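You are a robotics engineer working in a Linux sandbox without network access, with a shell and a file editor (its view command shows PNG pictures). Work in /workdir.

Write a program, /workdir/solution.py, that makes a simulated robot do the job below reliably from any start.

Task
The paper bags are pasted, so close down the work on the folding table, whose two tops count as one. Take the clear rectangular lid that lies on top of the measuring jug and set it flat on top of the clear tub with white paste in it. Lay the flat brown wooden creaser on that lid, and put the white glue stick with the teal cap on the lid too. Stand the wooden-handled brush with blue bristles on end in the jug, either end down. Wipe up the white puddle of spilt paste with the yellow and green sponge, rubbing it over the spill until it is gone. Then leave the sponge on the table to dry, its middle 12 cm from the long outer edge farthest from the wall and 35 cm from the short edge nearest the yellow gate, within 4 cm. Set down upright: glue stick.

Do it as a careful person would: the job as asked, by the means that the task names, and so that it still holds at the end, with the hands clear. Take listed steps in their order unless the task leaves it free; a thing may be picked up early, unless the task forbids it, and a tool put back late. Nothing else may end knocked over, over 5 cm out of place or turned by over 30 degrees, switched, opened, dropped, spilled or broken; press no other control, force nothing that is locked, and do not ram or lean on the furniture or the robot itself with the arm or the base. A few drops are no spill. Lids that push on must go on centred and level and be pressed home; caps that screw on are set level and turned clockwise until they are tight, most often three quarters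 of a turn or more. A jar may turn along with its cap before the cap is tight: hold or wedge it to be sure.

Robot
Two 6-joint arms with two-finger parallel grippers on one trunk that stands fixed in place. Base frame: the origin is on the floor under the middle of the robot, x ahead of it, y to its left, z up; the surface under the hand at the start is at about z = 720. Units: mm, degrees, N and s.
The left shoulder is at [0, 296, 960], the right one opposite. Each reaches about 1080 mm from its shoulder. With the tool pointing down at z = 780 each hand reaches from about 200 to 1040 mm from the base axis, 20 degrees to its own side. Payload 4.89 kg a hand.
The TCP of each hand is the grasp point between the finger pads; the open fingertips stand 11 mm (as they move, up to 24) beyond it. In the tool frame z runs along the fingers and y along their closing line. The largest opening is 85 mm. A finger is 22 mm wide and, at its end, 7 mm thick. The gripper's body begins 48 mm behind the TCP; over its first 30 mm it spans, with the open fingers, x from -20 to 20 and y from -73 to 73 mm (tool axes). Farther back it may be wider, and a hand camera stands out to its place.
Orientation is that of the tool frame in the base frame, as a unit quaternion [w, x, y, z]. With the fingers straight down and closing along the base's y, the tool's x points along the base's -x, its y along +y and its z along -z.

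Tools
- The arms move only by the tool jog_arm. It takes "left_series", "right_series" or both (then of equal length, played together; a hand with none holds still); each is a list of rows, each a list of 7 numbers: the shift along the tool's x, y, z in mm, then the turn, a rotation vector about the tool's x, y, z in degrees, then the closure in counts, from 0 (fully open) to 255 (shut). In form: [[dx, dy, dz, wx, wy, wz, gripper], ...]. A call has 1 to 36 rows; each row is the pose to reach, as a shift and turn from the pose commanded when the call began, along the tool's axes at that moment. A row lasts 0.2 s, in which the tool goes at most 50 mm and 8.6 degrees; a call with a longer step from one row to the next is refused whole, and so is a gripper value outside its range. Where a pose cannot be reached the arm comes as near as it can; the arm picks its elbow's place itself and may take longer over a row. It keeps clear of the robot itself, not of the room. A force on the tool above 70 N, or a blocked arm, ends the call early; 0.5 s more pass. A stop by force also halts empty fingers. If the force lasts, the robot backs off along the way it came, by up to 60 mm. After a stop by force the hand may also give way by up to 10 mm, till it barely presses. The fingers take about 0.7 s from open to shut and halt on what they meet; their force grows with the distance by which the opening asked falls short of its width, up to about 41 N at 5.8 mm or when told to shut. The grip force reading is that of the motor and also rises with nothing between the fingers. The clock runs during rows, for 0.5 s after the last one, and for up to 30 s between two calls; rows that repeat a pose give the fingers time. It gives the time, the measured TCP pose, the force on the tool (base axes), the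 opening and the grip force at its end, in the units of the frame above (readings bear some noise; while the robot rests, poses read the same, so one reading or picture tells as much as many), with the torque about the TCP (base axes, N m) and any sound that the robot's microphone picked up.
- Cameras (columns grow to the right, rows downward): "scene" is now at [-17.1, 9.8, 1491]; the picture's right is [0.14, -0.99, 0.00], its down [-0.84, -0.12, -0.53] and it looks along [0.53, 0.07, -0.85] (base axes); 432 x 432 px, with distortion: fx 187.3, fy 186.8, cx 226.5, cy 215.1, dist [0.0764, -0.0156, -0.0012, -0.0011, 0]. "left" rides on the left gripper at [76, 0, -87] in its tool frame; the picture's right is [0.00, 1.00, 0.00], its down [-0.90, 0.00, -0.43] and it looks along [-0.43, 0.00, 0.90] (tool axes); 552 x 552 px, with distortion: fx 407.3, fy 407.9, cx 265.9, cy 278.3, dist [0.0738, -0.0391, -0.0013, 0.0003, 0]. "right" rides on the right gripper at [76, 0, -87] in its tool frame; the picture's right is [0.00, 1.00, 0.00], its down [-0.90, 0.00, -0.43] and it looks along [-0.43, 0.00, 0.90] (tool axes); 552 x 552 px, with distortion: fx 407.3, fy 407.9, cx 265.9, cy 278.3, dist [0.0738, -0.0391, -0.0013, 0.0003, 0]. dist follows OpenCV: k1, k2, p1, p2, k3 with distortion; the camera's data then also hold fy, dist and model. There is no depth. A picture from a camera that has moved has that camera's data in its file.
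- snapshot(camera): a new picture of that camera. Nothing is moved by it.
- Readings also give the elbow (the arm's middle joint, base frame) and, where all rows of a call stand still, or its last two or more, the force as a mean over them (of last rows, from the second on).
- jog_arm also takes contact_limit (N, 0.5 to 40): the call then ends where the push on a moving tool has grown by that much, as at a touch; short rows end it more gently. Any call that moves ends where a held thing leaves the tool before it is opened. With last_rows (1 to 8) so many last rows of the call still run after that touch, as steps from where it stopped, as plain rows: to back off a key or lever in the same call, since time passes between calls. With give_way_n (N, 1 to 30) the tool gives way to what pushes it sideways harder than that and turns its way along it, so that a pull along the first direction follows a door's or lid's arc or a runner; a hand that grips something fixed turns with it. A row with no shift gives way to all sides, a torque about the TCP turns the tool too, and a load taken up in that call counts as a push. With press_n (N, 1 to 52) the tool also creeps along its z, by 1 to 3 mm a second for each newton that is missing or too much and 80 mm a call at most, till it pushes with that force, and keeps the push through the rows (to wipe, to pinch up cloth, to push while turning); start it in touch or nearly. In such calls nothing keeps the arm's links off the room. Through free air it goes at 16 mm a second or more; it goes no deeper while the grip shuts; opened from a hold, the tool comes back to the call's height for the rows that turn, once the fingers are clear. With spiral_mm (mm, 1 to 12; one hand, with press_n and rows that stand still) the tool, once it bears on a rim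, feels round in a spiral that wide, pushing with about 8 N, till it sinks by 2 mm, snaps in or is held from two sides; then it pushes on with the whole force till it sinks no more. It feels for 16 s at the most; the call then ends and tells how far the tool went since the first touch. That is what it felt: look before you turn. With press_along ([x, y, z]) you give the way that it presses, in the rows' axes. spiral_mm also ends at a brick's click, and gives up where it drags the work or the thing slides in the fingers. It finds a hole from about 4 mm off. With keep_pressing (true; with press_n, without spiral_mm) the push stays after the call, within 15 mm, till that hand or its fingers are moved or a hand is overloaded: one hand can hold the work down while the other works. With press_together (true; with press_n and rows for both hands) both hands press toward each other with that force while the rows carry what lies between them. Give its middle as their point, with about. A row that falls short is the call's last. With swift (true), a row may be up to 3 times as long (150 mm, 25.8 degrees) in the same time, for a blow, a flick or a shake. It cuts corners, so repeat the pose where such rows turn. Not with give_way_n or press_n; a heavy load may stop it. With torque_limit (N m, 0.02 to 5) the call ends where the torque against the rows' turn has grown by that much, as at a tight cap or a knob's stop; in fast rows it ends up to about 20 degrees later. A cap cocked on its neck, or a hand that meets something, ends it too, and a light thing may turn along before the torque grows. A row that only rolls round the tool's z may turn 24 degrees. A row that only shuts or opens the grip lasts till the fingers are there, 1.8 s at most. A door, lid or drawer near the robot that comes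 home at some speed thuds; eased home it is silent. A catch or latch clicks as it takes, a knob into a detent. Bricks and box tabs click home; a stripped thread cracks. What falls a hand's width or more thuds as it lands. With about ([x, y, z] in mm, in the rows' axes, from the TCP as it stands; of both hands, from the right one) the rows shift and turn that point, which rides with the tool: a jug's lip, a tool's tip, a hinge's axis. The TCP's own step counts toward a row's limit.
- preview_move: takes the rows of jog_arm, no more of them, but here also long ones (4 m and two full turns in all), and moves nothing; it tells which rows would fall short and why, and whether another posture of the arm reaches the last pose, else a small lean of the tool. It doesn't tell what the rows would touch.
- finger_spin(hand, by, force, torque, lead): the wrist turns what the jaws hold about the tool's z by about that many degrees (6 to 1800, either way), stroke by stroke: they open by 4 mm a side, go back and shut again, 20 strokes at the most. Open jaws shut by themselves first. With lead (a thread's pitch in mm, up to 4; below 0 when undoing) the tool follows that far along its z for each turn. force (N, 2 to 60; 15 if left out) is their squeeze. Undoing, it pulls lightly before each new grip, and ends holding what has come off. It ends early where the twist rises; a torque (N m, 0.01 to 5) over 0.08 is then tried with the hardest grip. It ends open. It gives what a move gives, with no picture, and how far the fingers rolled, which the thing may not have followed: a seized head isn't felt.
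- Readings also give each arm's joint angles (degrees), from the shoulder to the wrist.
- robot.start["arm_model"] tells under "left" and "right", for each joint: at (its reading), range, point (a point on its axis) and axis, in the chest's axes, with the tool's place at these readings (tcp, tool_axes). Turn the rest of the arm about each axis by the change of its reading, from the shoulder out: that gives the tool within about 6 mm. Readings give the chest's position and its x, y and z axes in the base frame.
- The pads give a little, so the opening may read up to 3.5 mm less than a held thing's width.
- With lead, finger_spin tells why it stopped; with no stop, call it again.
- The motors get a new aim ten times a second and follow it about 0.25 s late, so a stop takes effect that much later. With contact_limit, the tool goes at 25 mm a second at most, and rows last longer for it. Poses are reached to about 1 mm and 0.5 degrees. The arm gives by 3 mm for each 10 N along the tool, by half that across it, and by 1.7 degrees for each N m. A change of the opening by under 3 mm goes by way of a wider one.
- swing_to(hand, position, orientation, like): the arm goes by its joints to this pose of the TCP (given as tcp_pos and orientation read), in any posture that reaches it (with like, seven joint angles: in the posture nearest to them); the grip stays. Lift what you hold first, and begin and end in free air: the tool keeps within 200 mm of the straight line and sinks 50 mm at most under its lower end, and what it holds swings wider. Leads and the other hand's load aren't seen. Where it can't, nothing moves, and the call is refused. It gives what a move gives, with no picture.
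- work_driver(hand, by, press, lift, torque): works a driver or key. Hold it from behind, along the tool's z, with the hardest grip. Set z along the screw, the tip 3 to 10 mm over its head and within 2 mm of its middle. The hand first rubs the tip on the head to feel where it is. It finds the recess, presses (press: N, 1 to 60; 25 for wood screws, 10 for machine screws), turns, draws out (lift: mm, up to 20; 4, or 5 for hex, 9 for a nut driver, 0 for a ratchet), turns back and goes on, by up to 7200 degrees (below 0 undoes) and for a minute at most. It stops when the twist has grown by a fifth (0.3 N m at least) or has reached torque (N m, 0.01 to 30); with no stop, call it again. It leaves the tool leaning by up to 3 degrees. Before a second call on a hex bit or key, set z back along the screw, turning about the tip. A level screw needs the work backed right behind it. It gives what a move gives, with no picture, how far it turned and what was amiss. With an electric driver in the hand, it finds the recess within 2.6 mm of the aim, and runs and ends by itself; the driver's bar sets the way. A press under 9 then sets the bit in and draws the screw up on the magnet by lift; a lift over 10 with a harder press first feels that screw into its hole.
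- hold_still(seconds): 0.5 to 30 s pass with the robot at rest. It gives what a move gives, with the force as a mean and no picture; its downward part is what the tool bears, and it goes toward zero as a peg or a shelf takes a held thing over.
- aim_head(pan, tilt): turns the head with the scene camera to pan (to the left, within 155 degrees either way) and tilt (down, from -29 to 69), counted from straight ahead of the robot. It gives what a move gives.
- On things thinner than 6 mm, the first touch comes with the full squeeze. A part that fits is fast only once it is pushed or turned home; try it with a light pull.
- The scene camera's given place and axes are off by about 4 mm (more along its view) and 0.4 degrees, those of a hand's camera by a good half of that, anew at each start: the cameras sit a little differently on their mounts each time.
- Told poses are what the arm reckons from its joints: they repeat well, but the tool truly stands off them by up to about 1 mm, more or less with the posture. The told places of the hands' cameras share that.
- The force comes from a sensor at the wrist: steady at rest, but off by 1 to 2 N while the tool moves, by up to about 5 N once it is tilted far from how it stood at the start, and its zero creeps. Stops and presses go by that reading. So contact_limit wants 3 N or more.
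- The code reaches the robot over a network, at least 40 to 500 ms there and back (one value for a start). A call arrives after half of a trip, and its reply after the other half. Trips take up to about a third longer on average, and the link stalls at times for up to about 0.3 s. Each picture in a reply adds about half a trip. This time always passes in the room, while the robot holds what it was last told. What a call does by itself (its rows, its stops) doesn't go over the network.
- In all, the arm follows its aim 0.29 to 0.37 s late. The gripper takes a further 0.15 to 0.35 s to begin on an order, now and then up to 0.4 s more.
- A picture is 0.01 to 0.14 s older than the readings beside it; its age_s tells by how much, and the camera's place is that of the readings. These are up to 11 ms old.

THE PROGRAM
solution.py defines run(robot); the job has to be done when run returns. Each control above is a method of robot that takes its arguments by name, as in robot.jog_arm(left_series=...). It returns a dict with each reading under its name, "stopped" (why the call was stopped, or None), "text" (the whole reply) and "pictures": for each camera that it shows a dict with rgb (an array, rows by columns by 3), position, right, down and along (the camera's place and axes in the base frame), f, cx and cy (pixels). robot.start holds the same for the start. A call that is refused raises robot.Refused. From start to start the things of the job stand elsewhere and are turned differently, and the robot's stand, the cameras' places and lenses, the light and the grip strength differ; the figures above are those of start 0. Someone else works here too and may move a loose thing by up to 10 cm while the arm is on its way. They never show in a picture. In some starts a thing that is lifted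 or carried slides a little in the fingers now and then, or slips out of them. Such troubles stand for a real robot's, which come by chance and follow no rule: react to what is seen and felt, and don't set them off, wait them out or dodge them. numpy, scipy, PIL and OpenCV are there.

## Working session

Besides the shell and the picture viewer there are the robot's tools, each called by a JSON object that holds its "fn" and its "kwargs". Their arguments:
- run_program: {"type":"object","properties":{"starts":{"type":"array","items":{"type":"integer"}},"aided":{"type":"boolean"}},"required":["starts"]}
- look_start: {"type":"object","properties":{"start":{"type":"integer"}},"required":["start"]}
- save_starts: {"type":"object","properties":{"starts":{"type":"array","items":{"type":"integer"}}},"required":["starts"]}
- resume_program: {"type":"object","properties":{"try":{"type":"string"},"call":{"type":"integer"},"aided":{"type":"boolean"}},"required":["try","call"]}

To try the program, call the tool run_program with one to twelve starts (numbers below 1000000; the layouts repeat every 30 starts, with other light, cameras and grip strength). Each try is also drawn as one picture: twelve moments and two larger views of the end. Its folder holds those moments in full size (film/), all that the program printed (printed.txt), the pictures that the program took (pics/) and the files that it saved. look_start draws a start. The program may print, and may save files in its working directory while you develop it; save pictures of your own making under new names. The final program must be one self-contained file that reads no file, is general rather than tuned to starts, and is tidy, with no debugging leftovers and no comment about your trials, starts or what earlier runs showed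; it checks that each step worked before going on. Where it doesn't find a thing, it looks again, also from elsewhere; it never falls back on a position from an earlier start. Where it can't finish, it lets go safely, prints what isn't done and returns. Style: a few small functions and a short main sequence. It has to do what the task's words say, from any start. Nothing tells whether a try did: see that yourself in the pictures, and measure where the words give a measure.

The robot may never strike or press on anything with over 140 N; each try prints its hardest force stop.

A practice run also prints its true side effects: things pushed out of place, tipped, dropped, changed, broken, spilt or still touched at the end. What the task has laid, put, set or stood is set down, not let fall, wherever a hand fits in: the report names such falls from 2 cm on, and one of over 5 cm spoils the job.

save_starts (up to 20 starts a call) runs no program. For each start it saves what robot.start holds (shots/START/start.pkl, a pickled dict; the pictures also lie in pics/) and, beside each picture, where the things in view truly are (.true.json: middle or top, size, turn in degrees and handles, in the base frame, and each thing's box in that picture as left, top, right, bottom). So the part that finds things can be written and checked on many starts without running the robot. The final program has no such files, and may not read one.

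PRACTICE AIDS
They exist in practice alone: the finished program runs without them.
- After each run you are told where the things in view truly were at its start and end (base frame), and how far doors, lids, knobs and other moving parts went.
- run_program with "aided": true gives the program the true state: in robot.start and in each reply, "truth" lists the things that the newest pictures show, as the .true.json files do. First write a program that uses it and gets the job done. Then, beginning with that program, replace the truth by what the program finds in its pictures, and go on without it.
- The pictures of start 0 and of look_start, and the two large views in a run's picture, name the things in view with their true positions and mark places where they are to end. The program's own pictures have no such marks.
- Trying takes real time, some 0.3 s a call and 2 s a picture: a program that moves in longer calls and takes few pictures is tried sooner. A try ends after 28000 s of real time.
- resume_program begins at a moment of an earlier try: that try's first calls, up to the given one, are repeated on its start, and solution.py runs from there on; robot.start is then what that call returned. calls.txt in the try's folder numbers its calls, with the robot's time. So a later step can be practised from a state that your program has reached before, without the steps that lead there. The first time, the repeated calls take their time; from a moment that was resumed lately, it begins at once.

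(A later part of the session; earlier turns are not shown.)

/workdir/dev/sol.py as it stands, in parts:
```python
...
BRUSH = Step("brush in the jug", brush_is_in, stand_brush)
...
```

```bash
cd /workdir/runs; ls | tail -3; cmp ../dev/sol.py ../dev/sol_v10.py && echo same; for s in 1040 1043; do echo == $s; sed -n '/spot brush/,/lost at/p' 033_start$s/debug.txt | cut -c1-160; done
```

```text
033_start1041
033_start1042
033_start1043
same
== 1040
[48] spot brush form0 score 5.16 [433.7, -245.9, 720.0, 288.0, 0.0]
[48] way_out brush 0
[48] plan_grip brush right cost 1127 [460.9, -329.6, 747.3, -72.0, -30.0] gaps [inf inf inf inf inf inf 29. -1.] w17
[54]     #21 r 17 rows  -> [460.9, -329.8, 798.1, -71.9, -29.8] F [-0.9, -0.8, 0.0] w 44.3 0.1  
[54]   PIC 7 #22 stand_brush/pick/approach
[54] still_there brush True [(7.32, 2.2)]
[58]     #23 r 11 rows {'contact_limit': 4} -> [460.8, -329.6, 744.2, -72.4, -29.9] F [-2.6, -1.1, 0.3] w 44.3 0.1 stopped in row 10 (right hand): the force on 
[58] feel_down -0.8
[60]     #24 r 2 rows  -> [460.8, -329.5, 746.1, -72.4, -29.9] F [-1.8, -1.0, -0.6] w 44.3 0.1  
[62]     #25 r 2 rows  -> [461.0, -329.5, 746.2, -72.4, -29.9] F [-1.3, -1.0, -0.1] w 18.9 24.4  
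[68]     #26 r 26 rows  -> [726.5, -366.0, 923.1, -13.3, -30.0] F [-1.0, -0.4, 0.2] w 18.9 24.4  
[68]   PIC 8 #27 stand_brush/lower/approach
[68] still_there jug False [(0.81, 0.9)]
[72]     #28 r 9 rows  -> [668.9, -445.4, 1053.5, -13.1, -13.1] F [-0.4, -0.5, -1.0] w 18.9 24.7  
[72]   PIC 9 #29 find/close_up/look
[72] spot jug form0 score 2.71 [635.4, -345.7, 720.0, 1.0, 0.0]
[79]     #30 r 27 rows  -> [725.9, -368.0, 921.8, -14.0, -29.7] F [-1.3, -0.4, 0.2] w 18.9 25.0  
[83]     #31 r 18 rows  -> [614.4, -341.0, 1080.3, -13.7, 60.0] F [-0.3, 0.8, -0.4] w 18.9 25.1  
[93]     #32 r 18 rows {'contact_limit': 4} -> [614.6, -339.7, 903.5, -13.7, 60.0] F [-0.2, 0.8, -0.3] w 18.9 24.2  
[93] feel_down None
[93] PRINT Trying again: the brush did not come down where it should
[101]     #33 r 31 rows  -> [461.2, -328.2, 776.2, -72.5, -30.1] F [-1.7, -1.1, -0.7] w 18.9 24.4  
[104]     #34 r 15 rows {'contact_limit': 4} -> [460.9, -330.0, 746.7, -72.7, -30.2] F [-1.8, -1.5, 1.1] w 18.9 25.1 stopped in row 8 (right hand): the force on
[104] feel_down 0.5
[106]     #35 r 2 rows  -> [460.9, -329.9, 746.7, -72.7, -30.2] F [-1.8, -1.1, 0.6] w 44.3 0.1  
[107]     #36 r 3 rows  -> [468.2, -353.4, 790.1, -72.2, -30.2] F [-1.3, -0.5, -0.6] w 44.3 0.0  
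[112]     #37 r 18 rows  -> [489.3, -240.1, 1018.4, 5.7, -12.9] F [-0.9, -0.2, 0.7] w 84.8 0.1  
[112]   PIC 10 #38 ensure/let_go/look
[112] PRINT lost at [434.7, -245.9, 719.7, -72.7, -0.2] truth [([459.0, -321.0, 726.0], 111.0, 0)]
[118] spot brush form0 score 3.46 [459.1, -320.4, 720.0, 292.0, 0.0]
[121]     #43 r 5 rows  -> [513.9, -325.3, 978.3, -5.0, -12.9] F [-0.7, -0.4, 0.2] w 84.8 0.1  
[121]   PIC 13 #44 find/close_up/look
[121] spot brush form0 score 3.82 [458.8, -322.1, 720.0, 290.0, 0.0]
[121] way_out brush 0
[121] plan_grip brush right cost 1161 [489.8, -407.1, 745.8, -70.0, -45.0] gaps [inf inf inf inf inf inf 26.  1.] w17
[127]     #45 r 16 rows  -> [489.7, -406.7, 795.6, -69.7, -45.2] F [-2.9, -1.6, 0.1] w 44.7 0.1  
[127]   PIC 14 #46 stand_brush/pick/approach
[127] still_there brush True [(4.59, 0.8), (0.09, 135.4)]
[131]     #47 r 10 rows {'contact_limit': 4} -> [489.2, -407.5, 743.3, -70.1, -44.8] F [-2.4, -1.2, 1.2] w 44.7 0.1 stopped in row 9 (right hand): the force on 
[131] feel_down -0.5
[133]     #48 r 2 rows  -> [489.4, -407.5, 745.2, -70.2, -44.7] F [-2.0, -1.1, 0.4] w 44.7 0.1  
[134]     #49 r 2 rows  -> [489.4, -407.5, 745.2, -70.2, -44.7] F [-1.7, -1.4, 0.9] w 17.6 24.9  
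[141]     #50 r 26 rows  -> [728.4, -369.3, 920.7, -14.8, -44.9] F [-2.5, -0.8, 2.0] w 17.6 25.0  
[141]   PIC 15 #51 stand_brush/lower/approach
[141] still_there jug True [(1.85, 0.9)]
[146]     #52 r 18 rows  -> [617.4, -339.8, 1082.5, -14.5, 44.7] F [0.6, 0.3, -0.6] w 17.6 25.3  
[154]     #53 r 18 rows {'contact_limit': 4} -> [617.6, -339.6, 919.2, -14.5, 45.1] F [0.2, 0.4, 0.5] w 17.6 25.1 stopped in row 11 (right hand): the force on t
[154] feel_down 1.7
[157]     #54 r 8 rows  -> [676.8, -355.0, 917.0, -15.0, 27.1] F [1.4, 0.2, 3.6] w 17.6 24.7  
[159]     #55 r 2 rows  -> [676.6, -355.0, 917.1, -15.0, 27.1] F [-0.2, 0.4, -0.1] w 43.7 0.1  
[161]     #56 r 4 rows  -> [654.4, -349.1, 960.9, -15.0, 27.1] F [0.1, 0.0, -1.3] w 43.7 0.0  
[164]     #57 r 9 rows  -> [690.0, -349.8, 1052.7, -5.6, -13.0] F [-0.4, -0.1, 0.1] w 85.3 0.2  
[164]   PIC 16 #58 find/close_up/look
[164] spot jug form0 score 1.91 [636.2, -344.6, 720.0, -0.1, 0.0]
[166]     #59 r 6 rows  -> [690.4, -350.6, 1178.3, -5.6, -13.0] F [-0.6, -0.3, 0.6] w 85.3 0.0  
[166]   PIC 17 #60 ensure/brush_is_in/look
[166] spot brush NONE
[166] PRINT done [True, True]
== 1043
[47] spot brush form0 score 8.72 [507.4, -303.7, 720.0, 88.0, 0.0]
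[47] way_out brush 0
[47] plan_grip brush right cost 963 [510.4, -215.8, 747.3, 88.0, -30.0] gaps [ inf  55.  51.  inf  inf 154.  76.  50.] w17
[55]     #21 r 19 rows  -> [510.9, -215.6, 797.3, 88.3, -30.1] F [0.2, -0.6, -0.2] w 44.6 0.0  
[55]   PIC 7 #22 stand_brush/pick/approach
[55] still_there brush True [(7.24, 3.7)]
[60]     #23 r 11 rows {'contact_limit': 4} -> [510.8, -215.4, 744.3, 87.8, -30.2] F [0.6, 0.0, 0.9] w 44.6 0.2 stopped in row 9 (right hand): the force on the 
[60] feel_down -0.7
[61]     #24 r 2 rows  -> [510.8, -216.7, 746.3, 87.8, -30.2] F [0.5, -0.6, -0.2] w 44.6 0.1  
[63]     #25 r 2 rows  -> [510.8, -216.6, 746.3, 87.8, -30.2] F [0.5, -0.9, -0.2] w 18.5 21.4  
[70]     #26 r 27 rows  -> [773.8, -360.1, 920.5, 1.4, -30.2] F [0.7, -0.6, -1.2] w 18.5 21.6  
[70]   PIC 8 #27 stand_brush/lower/approach
[70] still_there jug True [(1.54, 1.4)]
[75]     #28 r 19 rows  -> [658.2, -362.7, 1081.1, 1.2, 59.7] F [1.0, -0.4, 0.8] w 18.5 21.6  
[85]     #29 r 18 rows {'contact_limit': 4} -> [658.6, -363.2, 903.5, 1.2, 60.2] F [1.1, 0.1, 1.3] w 18.5 21.9  
[85] feel_down None
[85] PRINT Trying again: the brush did not come down where it should
[93]     #30 r 34 rows  -> [510.4, -216.9, 776.3, 87.7, -30.3] F [0.6, -0.7, -0.4] w 18.5 21.8  
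[97]     #31 r 15 rows {'contact_limit': 4} -> [510.7, -216.7, 746.4, 87.7, -30.3] F [0.2, -1.1, 0.9] w 18.5 21.5 stopped in row 8 (right hand): the force on th
[97] feel_down 0.1
[98]     #32 r 2 rows  -> [510.7, -216.7, 746.5, 87.8, -29.8] F [-0.1, -0.7, 0.1] w 44.6 0.1  
[100]     #33 r 4 rows  -> [511.2, -191.9, 789.5, 87.8, -29.8] F [0.3, -0.9, -0.2] w 44.6 0.0  
[105]     #34 r 20 rows  -> [561.7, -306.6, 1018.7, -2.2, -13.0] F [0.3, 0.1, -0.2] w 85.1 0.0  
[105]   PIC 9 #35 ensure/let_go/look
[105] PRINT lost at [507.2, -304.8, 719.5, 87.7, -0.3] truth [([510.0, -229.0, 726.0], -93.0, 0)]
[112] spot brush form0 score 7.54 [508.8, -224.2, 720.0, 86.0, 0.0]
[115]     #40 r 5 rows  -> [562.0, -216.6, 977.9, 7.8, -13.4] F [-0.1, -0.3, -0.2] w 85.1 0.0  
[115]   PIC 12 #41 find/close_up/look
[115] spot brush form0 score 7.37 [508.2, -224.4, 720.0, 86.0, 0.0]
[115] way_out brush 0
[115] plan_grip brush right cost 962 [514.3, -136.7, 747.3, 86.0, -30.0] gaps [185.  42.  38.  inf  inf  86. 102.  82.] w17
[121]     #42 r 17 rows  -> [515.3, -136.5, 798.0, 86.1, -30.2] F [0.0, -0.8, -0.2] w 43.9 0.0  
[121]   PIC 13 #43 stand_brush/pick/approach
[121] still_there brush True [(5.84, 3.0)]
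[126]     #44 r 11 rows {'contact_limit': 4} -> [514.8, -136.6, 744.4, 86.1, -29.7] F [0.2, -0.6, 0.4] w 43.9 0.0 stopped in row 10 (right hand): the force on t
[126] feel_down -0.6
[128]     #45 r 2 rows  -> [514.7, -136.9, 746.2, 86.1, -29.6] F [0.4, -0.8, 0.0] w 43.9 0.0  
[130]     #46 r 2 rows  -> [514.6, -136.9, 746.4, 86.1, -29.6] F [0.2, -0.6, -0.1] w 18.2 21.6  
[136]     #47 r 26 rows  -> [770.6, -384.8, 922.4, -14.4, -29.9] F [0.6, -0.7, -1.0] w 18.2 21.8  
[136]   PIC 14 #48 stand_brush/lower/approach
[136] still_there jug True [(2.09, 1.8)]
[141]     #49 r 18 rows  -> [659.3, -357.1, 1080.4, -14.4, 59.6] F [1.3, -0.7, 1.3] w 18.2 21.9  
[150]     #50 r 18 rows {'contact_limit': 4} -> [659.4, -357.2, 919.5, -14.3, 60.1] F [1.3, -0.4, 2.6] w 18.2 22.0 stopped in row 9 (right hand): the force on t
[150] feel_down 4.5
[152]     #51 r 8 rows  -> [718.7, -372.0, 917.8, -14.8, 42.0] F [0.9, -0.5, 4.9] w 18.2 21.6  
[154]     #52 r 2 rows  -> [718.7, -372.0, 916.8, -14.7, 42.0] F [0.8, -0.2, 1.2] w 43.9 0.0  
[156]     #53 r 3 rows  -> [685.4, -363.8, 953.7, -14.8, 42.0] F [0.8, -0.3, 0.7] w 43.9 0.1  
[159]     #54 r 11 rows  -> [734.2, -368.2, 1053.7, -7.0, -13.0] F [0.2, -0.2, -0.4] w 85.1 0.0  
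[159]   PIC 15 #55 find/close_up/look
[159] spot jug form0 score 1.79 [679.8, -362.9, 720.0, 0.5, 0.0]
[162]     #56 r 6 rows  -> [733.5, -370.4, 1178.1, -7.1, -13.1] F [0.3, -0.3, -0.5] w 85.1 0.0  
[162]   PIC 16 #57 ensure/brush_is_in/look
[162] spot brush NONE
[162] PRINT done [True, True]
```

```bash
cd /workdir; ls; ls dev; awk 'length>120' dev/sol.py | wc -l; wc -l dev/sol.py
```

```text
dev
pics
runs
shots
solution.py
start0
R.pkl
a.png
aided1.py
b.png
base0.py
common.py
exp1.py
exp2.py
exp3.py
exp_wipe.py
fault.py
ik.py
jugdata.py
m0.png
m12.png
m18.png
m24.png
m6.png
mk.sh
mkdrop.py
mkfault.py
mkscreen.py
mont.py
motion0.py
p1.py
p2.py
pick.py
pp.py
show.py
sol.py
sol_drag.py
sol_v1.py
sol_v10.py
sol_v2.py
sol_v3.py
sol_v4.py
sol_v5.py
sol_v6.py
sol_v7.py
sol_v8.py
sol_v9.py
sol_v9b.py
stains.py
stains2.py
t1.py
t10.py
t11.py
t12.py
t13.py
t14.py
t15.py
t16.py
t17.py
t18.py
t19.py
t2.py
t20.py
t21.py
t22.py
t23.pkl
t23.py
t24.py
t25.py
t26.pkl
t26.py
t27.py
t3.py
t30.py
t31.py
t32.py
t33.py
t34.py
t35.py
t36.py
t37.py
t4.py
t5.py
t6.py
t7.py
t8.old
t8.out
t8.py
t9.py
tail.py
0
1167 dev/sol.py
```

```bash
cd /workdir; sed -n 1,420p dev/sol.py
```

```text
"""Closes down the paper-bag work: lid on the tub, creaser and glue stick on the lid, brush in the jug,
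spill wiped up, sponge laid out to dry.

Lengths are in mm and angles in degrees. A point in plan is a complex number x + iy. A pose is
[x, y, z, yaw, pitch]. A hand's own frame has z toward the wrist and y along the closing line, so at
yaw 0 and pitch 0 it points down, and pitch swings its fingers forward.
"""
from collections import defaultdict, namedtuple
from copy import copy
from dataclasses import dataclass, replace
from functools import partial
from itertools import cycle, product, takewhile

import cv2
import numpy as np
from scipy import fft, ndimage, optimize
from scipy.spatial.transform import Rotation

TABLE = 720.0
TUB_RIM = TABLE + 53
LID_FLOOR = TUB_RIM + 3.5
JUG_FLOOR = TABLE + 4
JUG_RIM = TABLE + 145
PAPER_TOP = TABLE + 130
FREE_AIR = TABLE + 255
TABLE_SIZE = 854 + 1200j
SEAM = 250
DRYING_SPOT = 120 + 350j
CAMERA = np.array([-76.0, 0.0, 87.0])
STATIONS = (470 - 320j, 620 - 320j, 660 - 50j, 470 - 50j, 480 + 250j, 700 + 280j)
DROP = 25
TRIES = 8


class Mishap(Exception):
    """Something went wrong that another try may mend."""


class Stuck(Exception):
    """Something went wrong that another try will not mend."""


# Geometry

def unit(angle):
    return np.exp(1j * np.radians(angle))


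def wrap(angle, period=360):
    return (angle + period / 2) % period - period / 2


def flat(points):
    return points[..., 0] + 1j * points[..., 1]


def solid(xy, z):
    xy, z = np.broadcast_arrays(xy, z)
    return np.stack([xy.real, xy.imag, z], -1)


def pose_at(xy, z, yaw=0.0, pitch=0.0):
    return np.array([xy.real, xy.imag, z, yaw, pitch], float)


def raised(pose, height):
    return pose + [0, 0, height, 0, 0]


def axes(pose):
    a, b = unit(pose[3:])
    return np.array([[a.real * b.real, -a.imag, -a.real * b.imag],
                     [a.imag * b.real, a.real, -a.imag * b.imag],
                     [b.imag, 0, b.real]])


def placed(pose, points):
    """Takes points from the frame of a pose into the base frame."""
    return pose[:3] + np.asarray(points) @ axes(pose).T


def anchored(point, target):
    """The pose, turned like the target, whose own point lies at the target."""
    return np.r_[placed(target, -np.asarray(point)), target[3:]]


def within(pose, xy):
    """Takes points in plan into the frame of a level pose."""
    return (xy - flat(pose)) / unit(pose[3])


def alike(a, b):
    """Whether two hand poses bring the fingers to the same place."""
    return np.linalg.norm(np.r_[(a - b)[:3], wrap((a - b)[3:], 180)]) < 9


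def stepped(start, poses, step):
    """The poses along straight lines from a start through given ones, in steps that fit a row."""
    path = [start]
    for pose in poses:
        change = pose - path[-1]
        count = np.ceil(max(np.linalg.norm(change[:3]) / step, np.hypot(*change[3:]) / 7.5, 1))
        path += list(np.linspace(path[-1], pose, int(count) + 1)[1:])
    return path[1:]


def resampled(ring, step):
    ring = np.r_[ring, ring[0]]
    run = np.r_[0, np.cumsum(abs(np.diff(ring)))]
    return np.interp(np.arange(0, run[-1], step), run, ring)


def rounded(length, width, radius, step=2.0):
    turn = unit(np.arange(90.5, 450))
    corners = (length / 2 - radius) * np.sign(turn.real) + 1j * (width / 2 - radius) * np.sign(turn.imag)
    return resampled(corners + radius * turn, step)


def cornered(length, width, radius):
    """A rounded rectangle whose points lie four times as close in the corners as on the sides."""
    ring = rounded(length, width, radius, 1)
    in_corner = (abs(ring.real) > length / 2 - radius) & (abs(ring.imag) > width / 2 - radius)
    return ring[in_corner | (np.arange(len(ring)) % 4 == 0)]


def circle(radius, step=2.0):
    return rounded(2 * radius, 2 * radius, radius, step)


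def spiral(radius):
    """Points, 7 mm apart, that wind out from the origin in four turns and back in two."""
    turns = np.linspace(0, 6, 300)
    return resampled(radius * np.interp(turns, [0, 4, 6], [0, 1, 0]) * unit(360 * turns), 7)


def spread(patch):
    return abs(patch - patch.mean()).max()


def prism(outline, *heights):
    return np.vstack([solid(outline, z) for z in heights])


def tip(opening):
    """How far the fingertips stand beyond the TCP."""
    return np.sqrt(57.15 ** 2 - (opening / 2 - 6.4) ** 2) - 33.1


def hand_boxes(opening):
    """Opposite corners of each finger's pad and knuckle, then of the palm, the wrist and the camera."""
    y, z = opening / 2, -tip(opening)
    finger = np.array([[[-12, y, z], [12, y + 9, z + 38]], [[-20, y, z + 38], [20, y + 30, 60]]])
    body = [[[-20, -70, 48], [20, 70, 78]], [[-45, -50, 78], [45, 50, 250]], [[-100, -25, 65], [-40, 25, 115]]]
    return np.concatenate([finger, finger * [1, -1, 1], body])


def clearance(cloud, pose, boxes):
    """How far a cloud of points keeps from boxes that ride with a pose; below 0 it reaches into them."""
    local = ((cloud - pose[:3]) @ axes(pose))[:, None]
    return (abs(local - boxes.mean(1)) - np.ptp(boxes, axis=1) / 2).max(2).min(initial=np.inf)


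# The things

Goal = namedtuple("Goal", "host spots level yaws", defaults=[range(0, 360, 30)])
Grip = namedtuple("Grip", "pose cost")
Ring = namedtuple("Ring", "line height shine step", defaults=(0, None))
Sighting = namedtuple("Sighting", "score form pose")


@dataclass(eq=False)
class Form:
    """One way in which a thing can rest, in its own frame, whose origin is on what carries it."""
    outline: np.ndarray
    height: float
    levels: tuple = (TABLE,)     # heights at which it may rest
    yaws: range = range(0, 360, 2)
    rings: tuple = ()            # a colourless thing is known by these ...
    quality: float = 0.45        # ... if they stand out this well
    hues: tuple = ()             # a coloured thing is known by these ranges of hue ...
    marks: np.ndarray = None     # ... on a body with these corners ...
    tolerance: float = 3.5       # ... that fits this closely ...
    pale: tuple = None           # ... and perhaps has a white spot here
    grips: tuple = ()
    width: float = 0.0           # between the pads while it is held
    opening: float = 85.0
    soft: bool = False
    thin: bool = False           # is taken with the fingertips down on what it lies on
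    goal: Goal = None
    foot: tuple = None           # the end to stand it on, if it is to be turned up
    reverse: "Form" = None       # the same turned end for end, if either end may be down
    aside: "Form" = None         # the same taken from above, to be laid where a leaning hand gets at it


def grips(width, spots, depth, yaws, pitches, cost=0):
    """Hand poses whose pads, shut to a width, close on a spot with their lowest corner at a depth."""
    found = []
    for spot, yaw, pitch in product(spots, yaws, pitches):
        lean = unit(pitch).imag
        tips = pose_at(spot + 12 * lean * unit(yaw), depth + 11 * abs(lean), yaw, pitch)
        found.append(Grip(anchored([0, 0, -tip(width)], tips), cost + abs(pitch - pitches[0]) * 4))
    return found


def with_aside(form, spots, depth):
    from_above = grips(form.width, spots, depth, (0, 180), (0, 20), cost=1900)
    along_front = Goal("table", 130 + 1j * np.arange(200, 900, 100), TABLE, (90, 270))
    return replace(form, aside=replace(form, grips=from_above, goal=along_front, foot=None))


def table_form():
    """The right-hand end of the front top, with its rail; the origin is 125 + 150i from the outer corner."""
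    rails = [rounded(SEAM - 2 * inset, 1200 - 2 * inset, 42 - inset, 3) + 450j for inset in (0, 11)]
    return Form(None, 0, yaws=range(-12, 13), rings=[Ring(rail[rail.imag < 150], 0) for rail in rails], quality=0.4)


def lid_form():
    by_rim = (grips(2.4, [65j, -65j], 3.8, (0, 180), (0,))
              + grips(2.4, [45 + 65j, 45 - 65j, -45 + 65j, -45 - 65j], 3.8, (0, 180), (0,), cost=200)
              + grips(2.4, [90, -90], 3.8, (90, 270), (0,), cost=300))
    return Form(rounded(183, 133, 22, 10), 7, (JUG_RIM, TUB_RIM, TABLE), range(0, 180, 3),
                rings=[Ring(cornered(181.5, 132, 21), 6.5, 0.5)], quality=0.43,
                grips=by_rim, width=2.4, opening=26, thin=True, goal=Goal("tub", [0], TUB_RIM, (0, 180)))


def creaser_form(side):
    outline = np.array([-24 + 33j, 4 + 34j, 26 + 33j, 37 + 25j, 42 + 13j,
                        38 - 1j, 28 - 15j, 13 - 24j, -10 - 33j, -26 - 35j])
    outline = outline.real + 1j * side * outline.imag
    across = grips(67, [-15 - 1j * side], 0.5, (0, 180), (0, 10, -10, 20, -20))
    return Form(outline, 9, (TABLE, LID_FLOOR), hues=[(303, 335)], marks=prism(outline * 0.96, 0, 6),
                grips=across, width=67, thin=True, goal=Goal("lid", [27, -27], LID_FLOOR))


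def glue_forms():
    ring, spots = circle(11.5, 6), [54, -54, 36, -36, 54 + 25j, 54 - 25j, -54 + 25j, -54 - 25j]
    lying_cap = np.vstack([np.c_[np.full(len(ring), x), ring.real, ring.imag + 12.5] for x in (9, 47)])
    common = dict(levels=(TABLE, LID_FLOOR), hues=[(158, 190)], width=25, goal=Goal("lid", spots, LID_FLOOR))
    standing = Form(circle(12.5, 8), 97, yaws=range(1), marks=prism(ring, 58, 95),
                    grips=grips(25, [0], 59, range(0, 360, 15), (0, 15, 30)), opening=55, **common)
    lying = Form(rounded(97, 25, 1, 8), 25, marks=lying_cap, pale=(-15, 0, 20), foot=(-48.5, 0, 12.5),
                 grips=grips(25, [26], 2, (0,), (-45, -35)), opening=46, **common)
    return [standing, with_aside(lying, [0, 28, -28], 3)]


def brush_form():
    outline = np.array([103 + 7j, -50 + 17j, -103 + 17j, -103 - 17j, -50 - 17j, 103 - 7j])
    by_handle = grips(17, [82], 1, (0,), (-30, -15, -45)) + grips(17, [66], 1, (0,), (-30, -15, -45), cost=80)
    by_ferrule = grips(35, [54], 1, (0,), (-45, -30), cost=250)
    common = dict(height=11, hues=[(95, 140), (292, 325)], thin=True, foot=(-103, 0, 5.5),
                  goal=Goal("jug", [0], JUG_FLOOR, range(0, 360, 15)))
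    form = Form(outline, levels=(TABLE, JUG_RIM), marks=prism(outline, 2, 9), tolerance=7, grips=by_handle, width=17,
                opening=44, reverse=Form(-outline, grips=by_ferrule, width=35, opening=56, **common), **common)
    return with_aside(form, [20, 60], 1)


def sponge_form(width, height):
    outline, squeezed = rounded(96, width, 10, 8), 0.73 * width
    return Form(outline, height, yaws=range(0, 180, 2), hues=[(192, 288)], marks=prism(outline, 4, height),
                grips=grips(squeezed, [0], height - 22, (0, 180), (0,)), width=squeezed, soft=True,
                goal=Goal("table", [DRYING_SPOT], TABLE))


FORMS = {
    "table": [table_form()],
    "tub": [Form(rounded(172, 127, 29, 10), 53, yaws=range(0, 180, 3), rings=[Ring(rounded(172, 127, 29), 53, 0.5)])],
    "lid": [lid_form()],
    "jug": [Form(circle(63, 10), 145, yaws=range(1), quality=0.27,
                 rings=[Ring(circle(60.5), 145, step=(350, -350, 0)), Ring(circle(48.5), 2, step=(-20, -20, -20))])],
    "creaser": [creaser_form(1), creaser_form(-1)],
    "glue stick": glue_forms(),
    "brush": [brush_form()],
    "sponge": [sponge_form(66, 35), sponge_form(36, 65)],
    "spill": [Form(circle(45, 10), 1)],
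}
JUG_MOUTH = circle(61, 8)
JUG_HANDLE = circle(100, 15)


def cloud(sighting):
    """Points that fill the room a thing takes up, down to the table."""
    ring = resampled(sighting.form.outline, 12)
    top = placed(sighting.pose, solid(np.r_[ring, ring[::2] / 2, 0], sighting.form.height))
    points = np.vstack([top - [0, 0, depth] for depth in range(0, 225, 25)])
    return points[points[:, 2] > TABLE]


def slopes(tub):
    """Yields the planes in which a lid may lie that leans on the tub, as poses on the rim whose x runs uphill."""
    for yaw, pitch in product(range(0, 360, 20), (18, 23)):
        reach = (FORMS["tub"][0].outline * unit(tub[3] - yaw)).real.min()
        yield pose_at(flat(tub) + reach * unit(yaw), TUB_RIM, yaw, pitch)


# Seeing

class View:
    """A picture from a hand's camera, tied to the room."""

    def __init__(self, picture, screens, shift):
        self.eye = picture["position"] + shift
        self.axes = np.array([picture[key] for key in ("right", "down", "along")], float)
        self.lens = np.array([[picture["f"], 0, picture["cx"]], [0, picture["fy"], picture["cy"]], [0, 0, 1]])
        self.distortion = np.asarray(picture["dist"], float)
        self.tone = np.log(cv2.GaussianBlur(picture["rgb"].astype(np.float32), (0, 0), 0.6) + 8)
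        red, green, blue = np.moveaxis(self.tone, 2, 0)
        tint, lit = red - green + 1j * (blue - green), green >= np.median(green)
        tint -= np.median(tint.real[lit]) + 1j * np.median(tint.imag[lit])
        self.hue = np.where((abs(tint) > 0.19) & (green > 3.3), np.angle(tint, deg=True) % 360, 0)
        hidden = np.pad(np.zeros(np.subtract(green.shape, 2), np.uint8), 1, constant_values=1)
        for corners in screens:
            cv2.fillConvexPoly(hidden, cv2.convexHull(self.pixels(corners).astype(np.int32)), 1)
        self.tone[hidden > 0] = np.nan
        self.cut = ndimage.binary_dilation(hidden, iterations=4)

    def in_frame(self, pose):
        """The same view, tied to the frame of a pose."""
        view = copy(self)
        view.eye, view.axes = (self.eye - pose[:3]) @ axes(pose), self.axes @ axes(pose)
        return view

    def pixels(self, points):
        local = (points - self.eye) @ self.axes.T
        x, y = np.moveaxis(np.clip(local[..., :2] / np.maximum(local[..., 2:], 1e-3), -1.2, 1.2), -1, 0)
        k1, k2, p1, p2, k3 = self.distortion
        r = np.minimum(x * x + y * y, 1.3)
        gain = 1 + r * (k1 + r * (k2 + r * k3))
        bent = [x * gain + 2 * p1 * x * y + p2 * (r + 2 * x * x), y * gain + p1 * (r + 2 * y * y) + 2 * p2 * x * y]
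        return (np.stack(bent, -1) * np.diag(self.lens)[:2] + self.lens[:2, 2]).astype(np.float32)

    def cast(self, pixels, z):
        """Where the rays through pixels meet a level."""
        straight = cv2.undistortPoints(np.asarray(pixels, float).reshape(-1, 1, 2), self.lens, self.distortion)[:, 0]
        rays = np.c_[straight, np.ones(len(straight))] @ self.axes
        return flat(self.eye) + flat(rays) * (z - self.eye[2]) / np.minimum(rays[:, 2], -0.05)

    def tones(self, xy, z):
        """Log colours of a 2-D array of points on a level; NaN where they are out of sight."""
        return cv2.remap(self.tone, self.pixels(solid(xy, z)), None, cv2.INTER_LINEAR, borderValue=(np.nan,) * 3)

    def blobs(self, hues):
        """The borders of the patches that have these hues, as pixels."""
        mask = np.any([(self.hue > low) & (self.hue < high) for low, high in hues], 0)
        mask = ndimage.binary_opening(ndimage.binary_closing(mask, iterations=2))
        borders = cv2.findContours(mask.astype(np.uint8), cv2.RETR_EXTERNAL, cv2.CHAIN_APPROX_NONE)[0]
        return [border[:, 0] for border in borders if len(border) > 40]


def grid(centre, half, step=1):
    steps = np.arange(-half, half, step)
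    return centre + steps[:, None] + 1j * steps


def line_field(tones, shine):
    """For each point, how clearly a line runs through it (0 to 1), at twice the angle of its normal."""
    tones = cv2.GaussianBlur(tones, (0, 0), 0.8)
    field, power = 0, 1
    for channel in (tones.mean(2) / 0.01, (tones[..., 2] - tones[..., 0]) / 0.006):
        dx, dy = np.nan_to_num(np.gradient(channel))
        field, power = field + (dx + 1j * dy) ** 2, power + dx ** 2 + dy ** 2
    edge = ndimage.gaussian_filter(field, 1) / ndimage.gaussian_filter(power, 1)
    xx, xy, yy = [ndimage.gaussian_filter(tones[..., 2], 1.3, (2 - k, k), truncate=3) for k in range(3)]
    ridge = np.nan_to_num((yy - xx - 2j * xy) * (xx + yy < 0) / 0.01)
    field = (1 - shine) * edge + shine * ridge / np.sqrt(1 + abs(ridge) ** 2)
    return np.where(np.isnan(tones[..., 0]), np.nan, field)


def step_field(tones, mix):
    """For each point, how clearly a mix of the colours takes a faint step there (0 to 1), and which way is up."""
    dx, dy = np.gradient(cv2.GaussianBlur(tones @ np.float32(mix), (0, 0), 1.8))
    return (dx + 1j * dy) * (2 / (1 + dx ** 2 + dy ** 2))


def ring_layer(view, ring, points, level):
    """The field in which a ring shows, its line, and what the field should be along that line."""
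    tones, normals = view.tones(points, level + ring.height), -1j * np.exp(1j * np.angle(np.gradient(ring.line)))
    if ring.step:
        return step_field(tones, ring.step), ring.line, normals
    return line_field(tones, ring.shine), ring.line, normals ** 2


def ring_votes(field, ring, normals, yaws):
    """How well a ring fits a field at every yaw and every second point."""
    spectrum = fft.fft2(ndimage.gaussian_filter(np.nan_to_num(field), 1.2)[::2, ::2].astype(np.complex64))
    votes = []
    for turn in unit(yaws):
        stamp, at = np.zeros_like(spectrum), np.round(ring * turn / 2)
        np.add.at(stamp, (at.real.astype(int), at.imag.astype(int)), normals * turn ** 2)
        votes.append(fft.ifft2(spectrum * fft.fft2(stamp).conj()).real)
    return np.array(votes)


def match_rings(view, form, level, centre, radius, yaws, share):
    """Yields sightings of a colourless thing, scored by the weaker half of its lines."""
    half = 2 * fft.next_fast_len(int(radius + max(abs(ring.line).max() for ring in form.rings)) // 2 + 4)
    layers = [ring_layer(view, ring, grid(centre, half), level) for ring in form.rings]
    votes, shifts = sum(ring_votes(*layer, yaws) for layer in layers), grid(0, half, 2)
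    best = votes.max(0) * (abs(shifts) <= radius)
    peaks = np.argwhere((best == ndimage.maximum_filter(best, 5)) & (best > 0))

    def support(fit):
        turn, size, parts = unit(fit[2]), 1 + 0.025 * np.tanh(fit[3] / 3), []
        for field, ring, normals in layers:
            at = ring * turn * size + flat(fit) + half * (1 + 1j)
            parts.append((ndimage.map_coordinates(field, [at.real, at.imag], order=1) / (normals * turn ** 2)).real)
        return np.concatenate(parts)

    for i, j in peaks[np.argsort(-best[tuple(peaks.T)])[:4]]:
        fit = np.array([shifts[i, j].real, shifts[i, j].imag, yaws[votes[:, i, j].argmax()], 0.0])
        fit = max(fit + np.array(list(product((-1.5, 0, 1.5), repeat=4))), key=lambda q: np.nansum(support(q)))
        options = dict(initial_simplex=np.vstack([fit, fit + np.eye(4)]), xatol=0.1, fatol=0.2)
        fit = optimize.minimize(lambda q: -np.nansum(support(q)), fit, method="Nelder-Mead", options=options).x
        along = support(fit)
        shown = along[~np.isnan(along)]
        if len(shown) > share * len(along):
            weaker = np.sort(ndimage.uniform_filter1d(shown, 15, mode="wrap"))[:len(shown) // 2]
            yield Sighting(weaker.clip(0).mean() / form.quality, form, pose_at(centre + flat(fit), level, fit[2]))


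def match_blobs(view, form, level, yaws, share):
```

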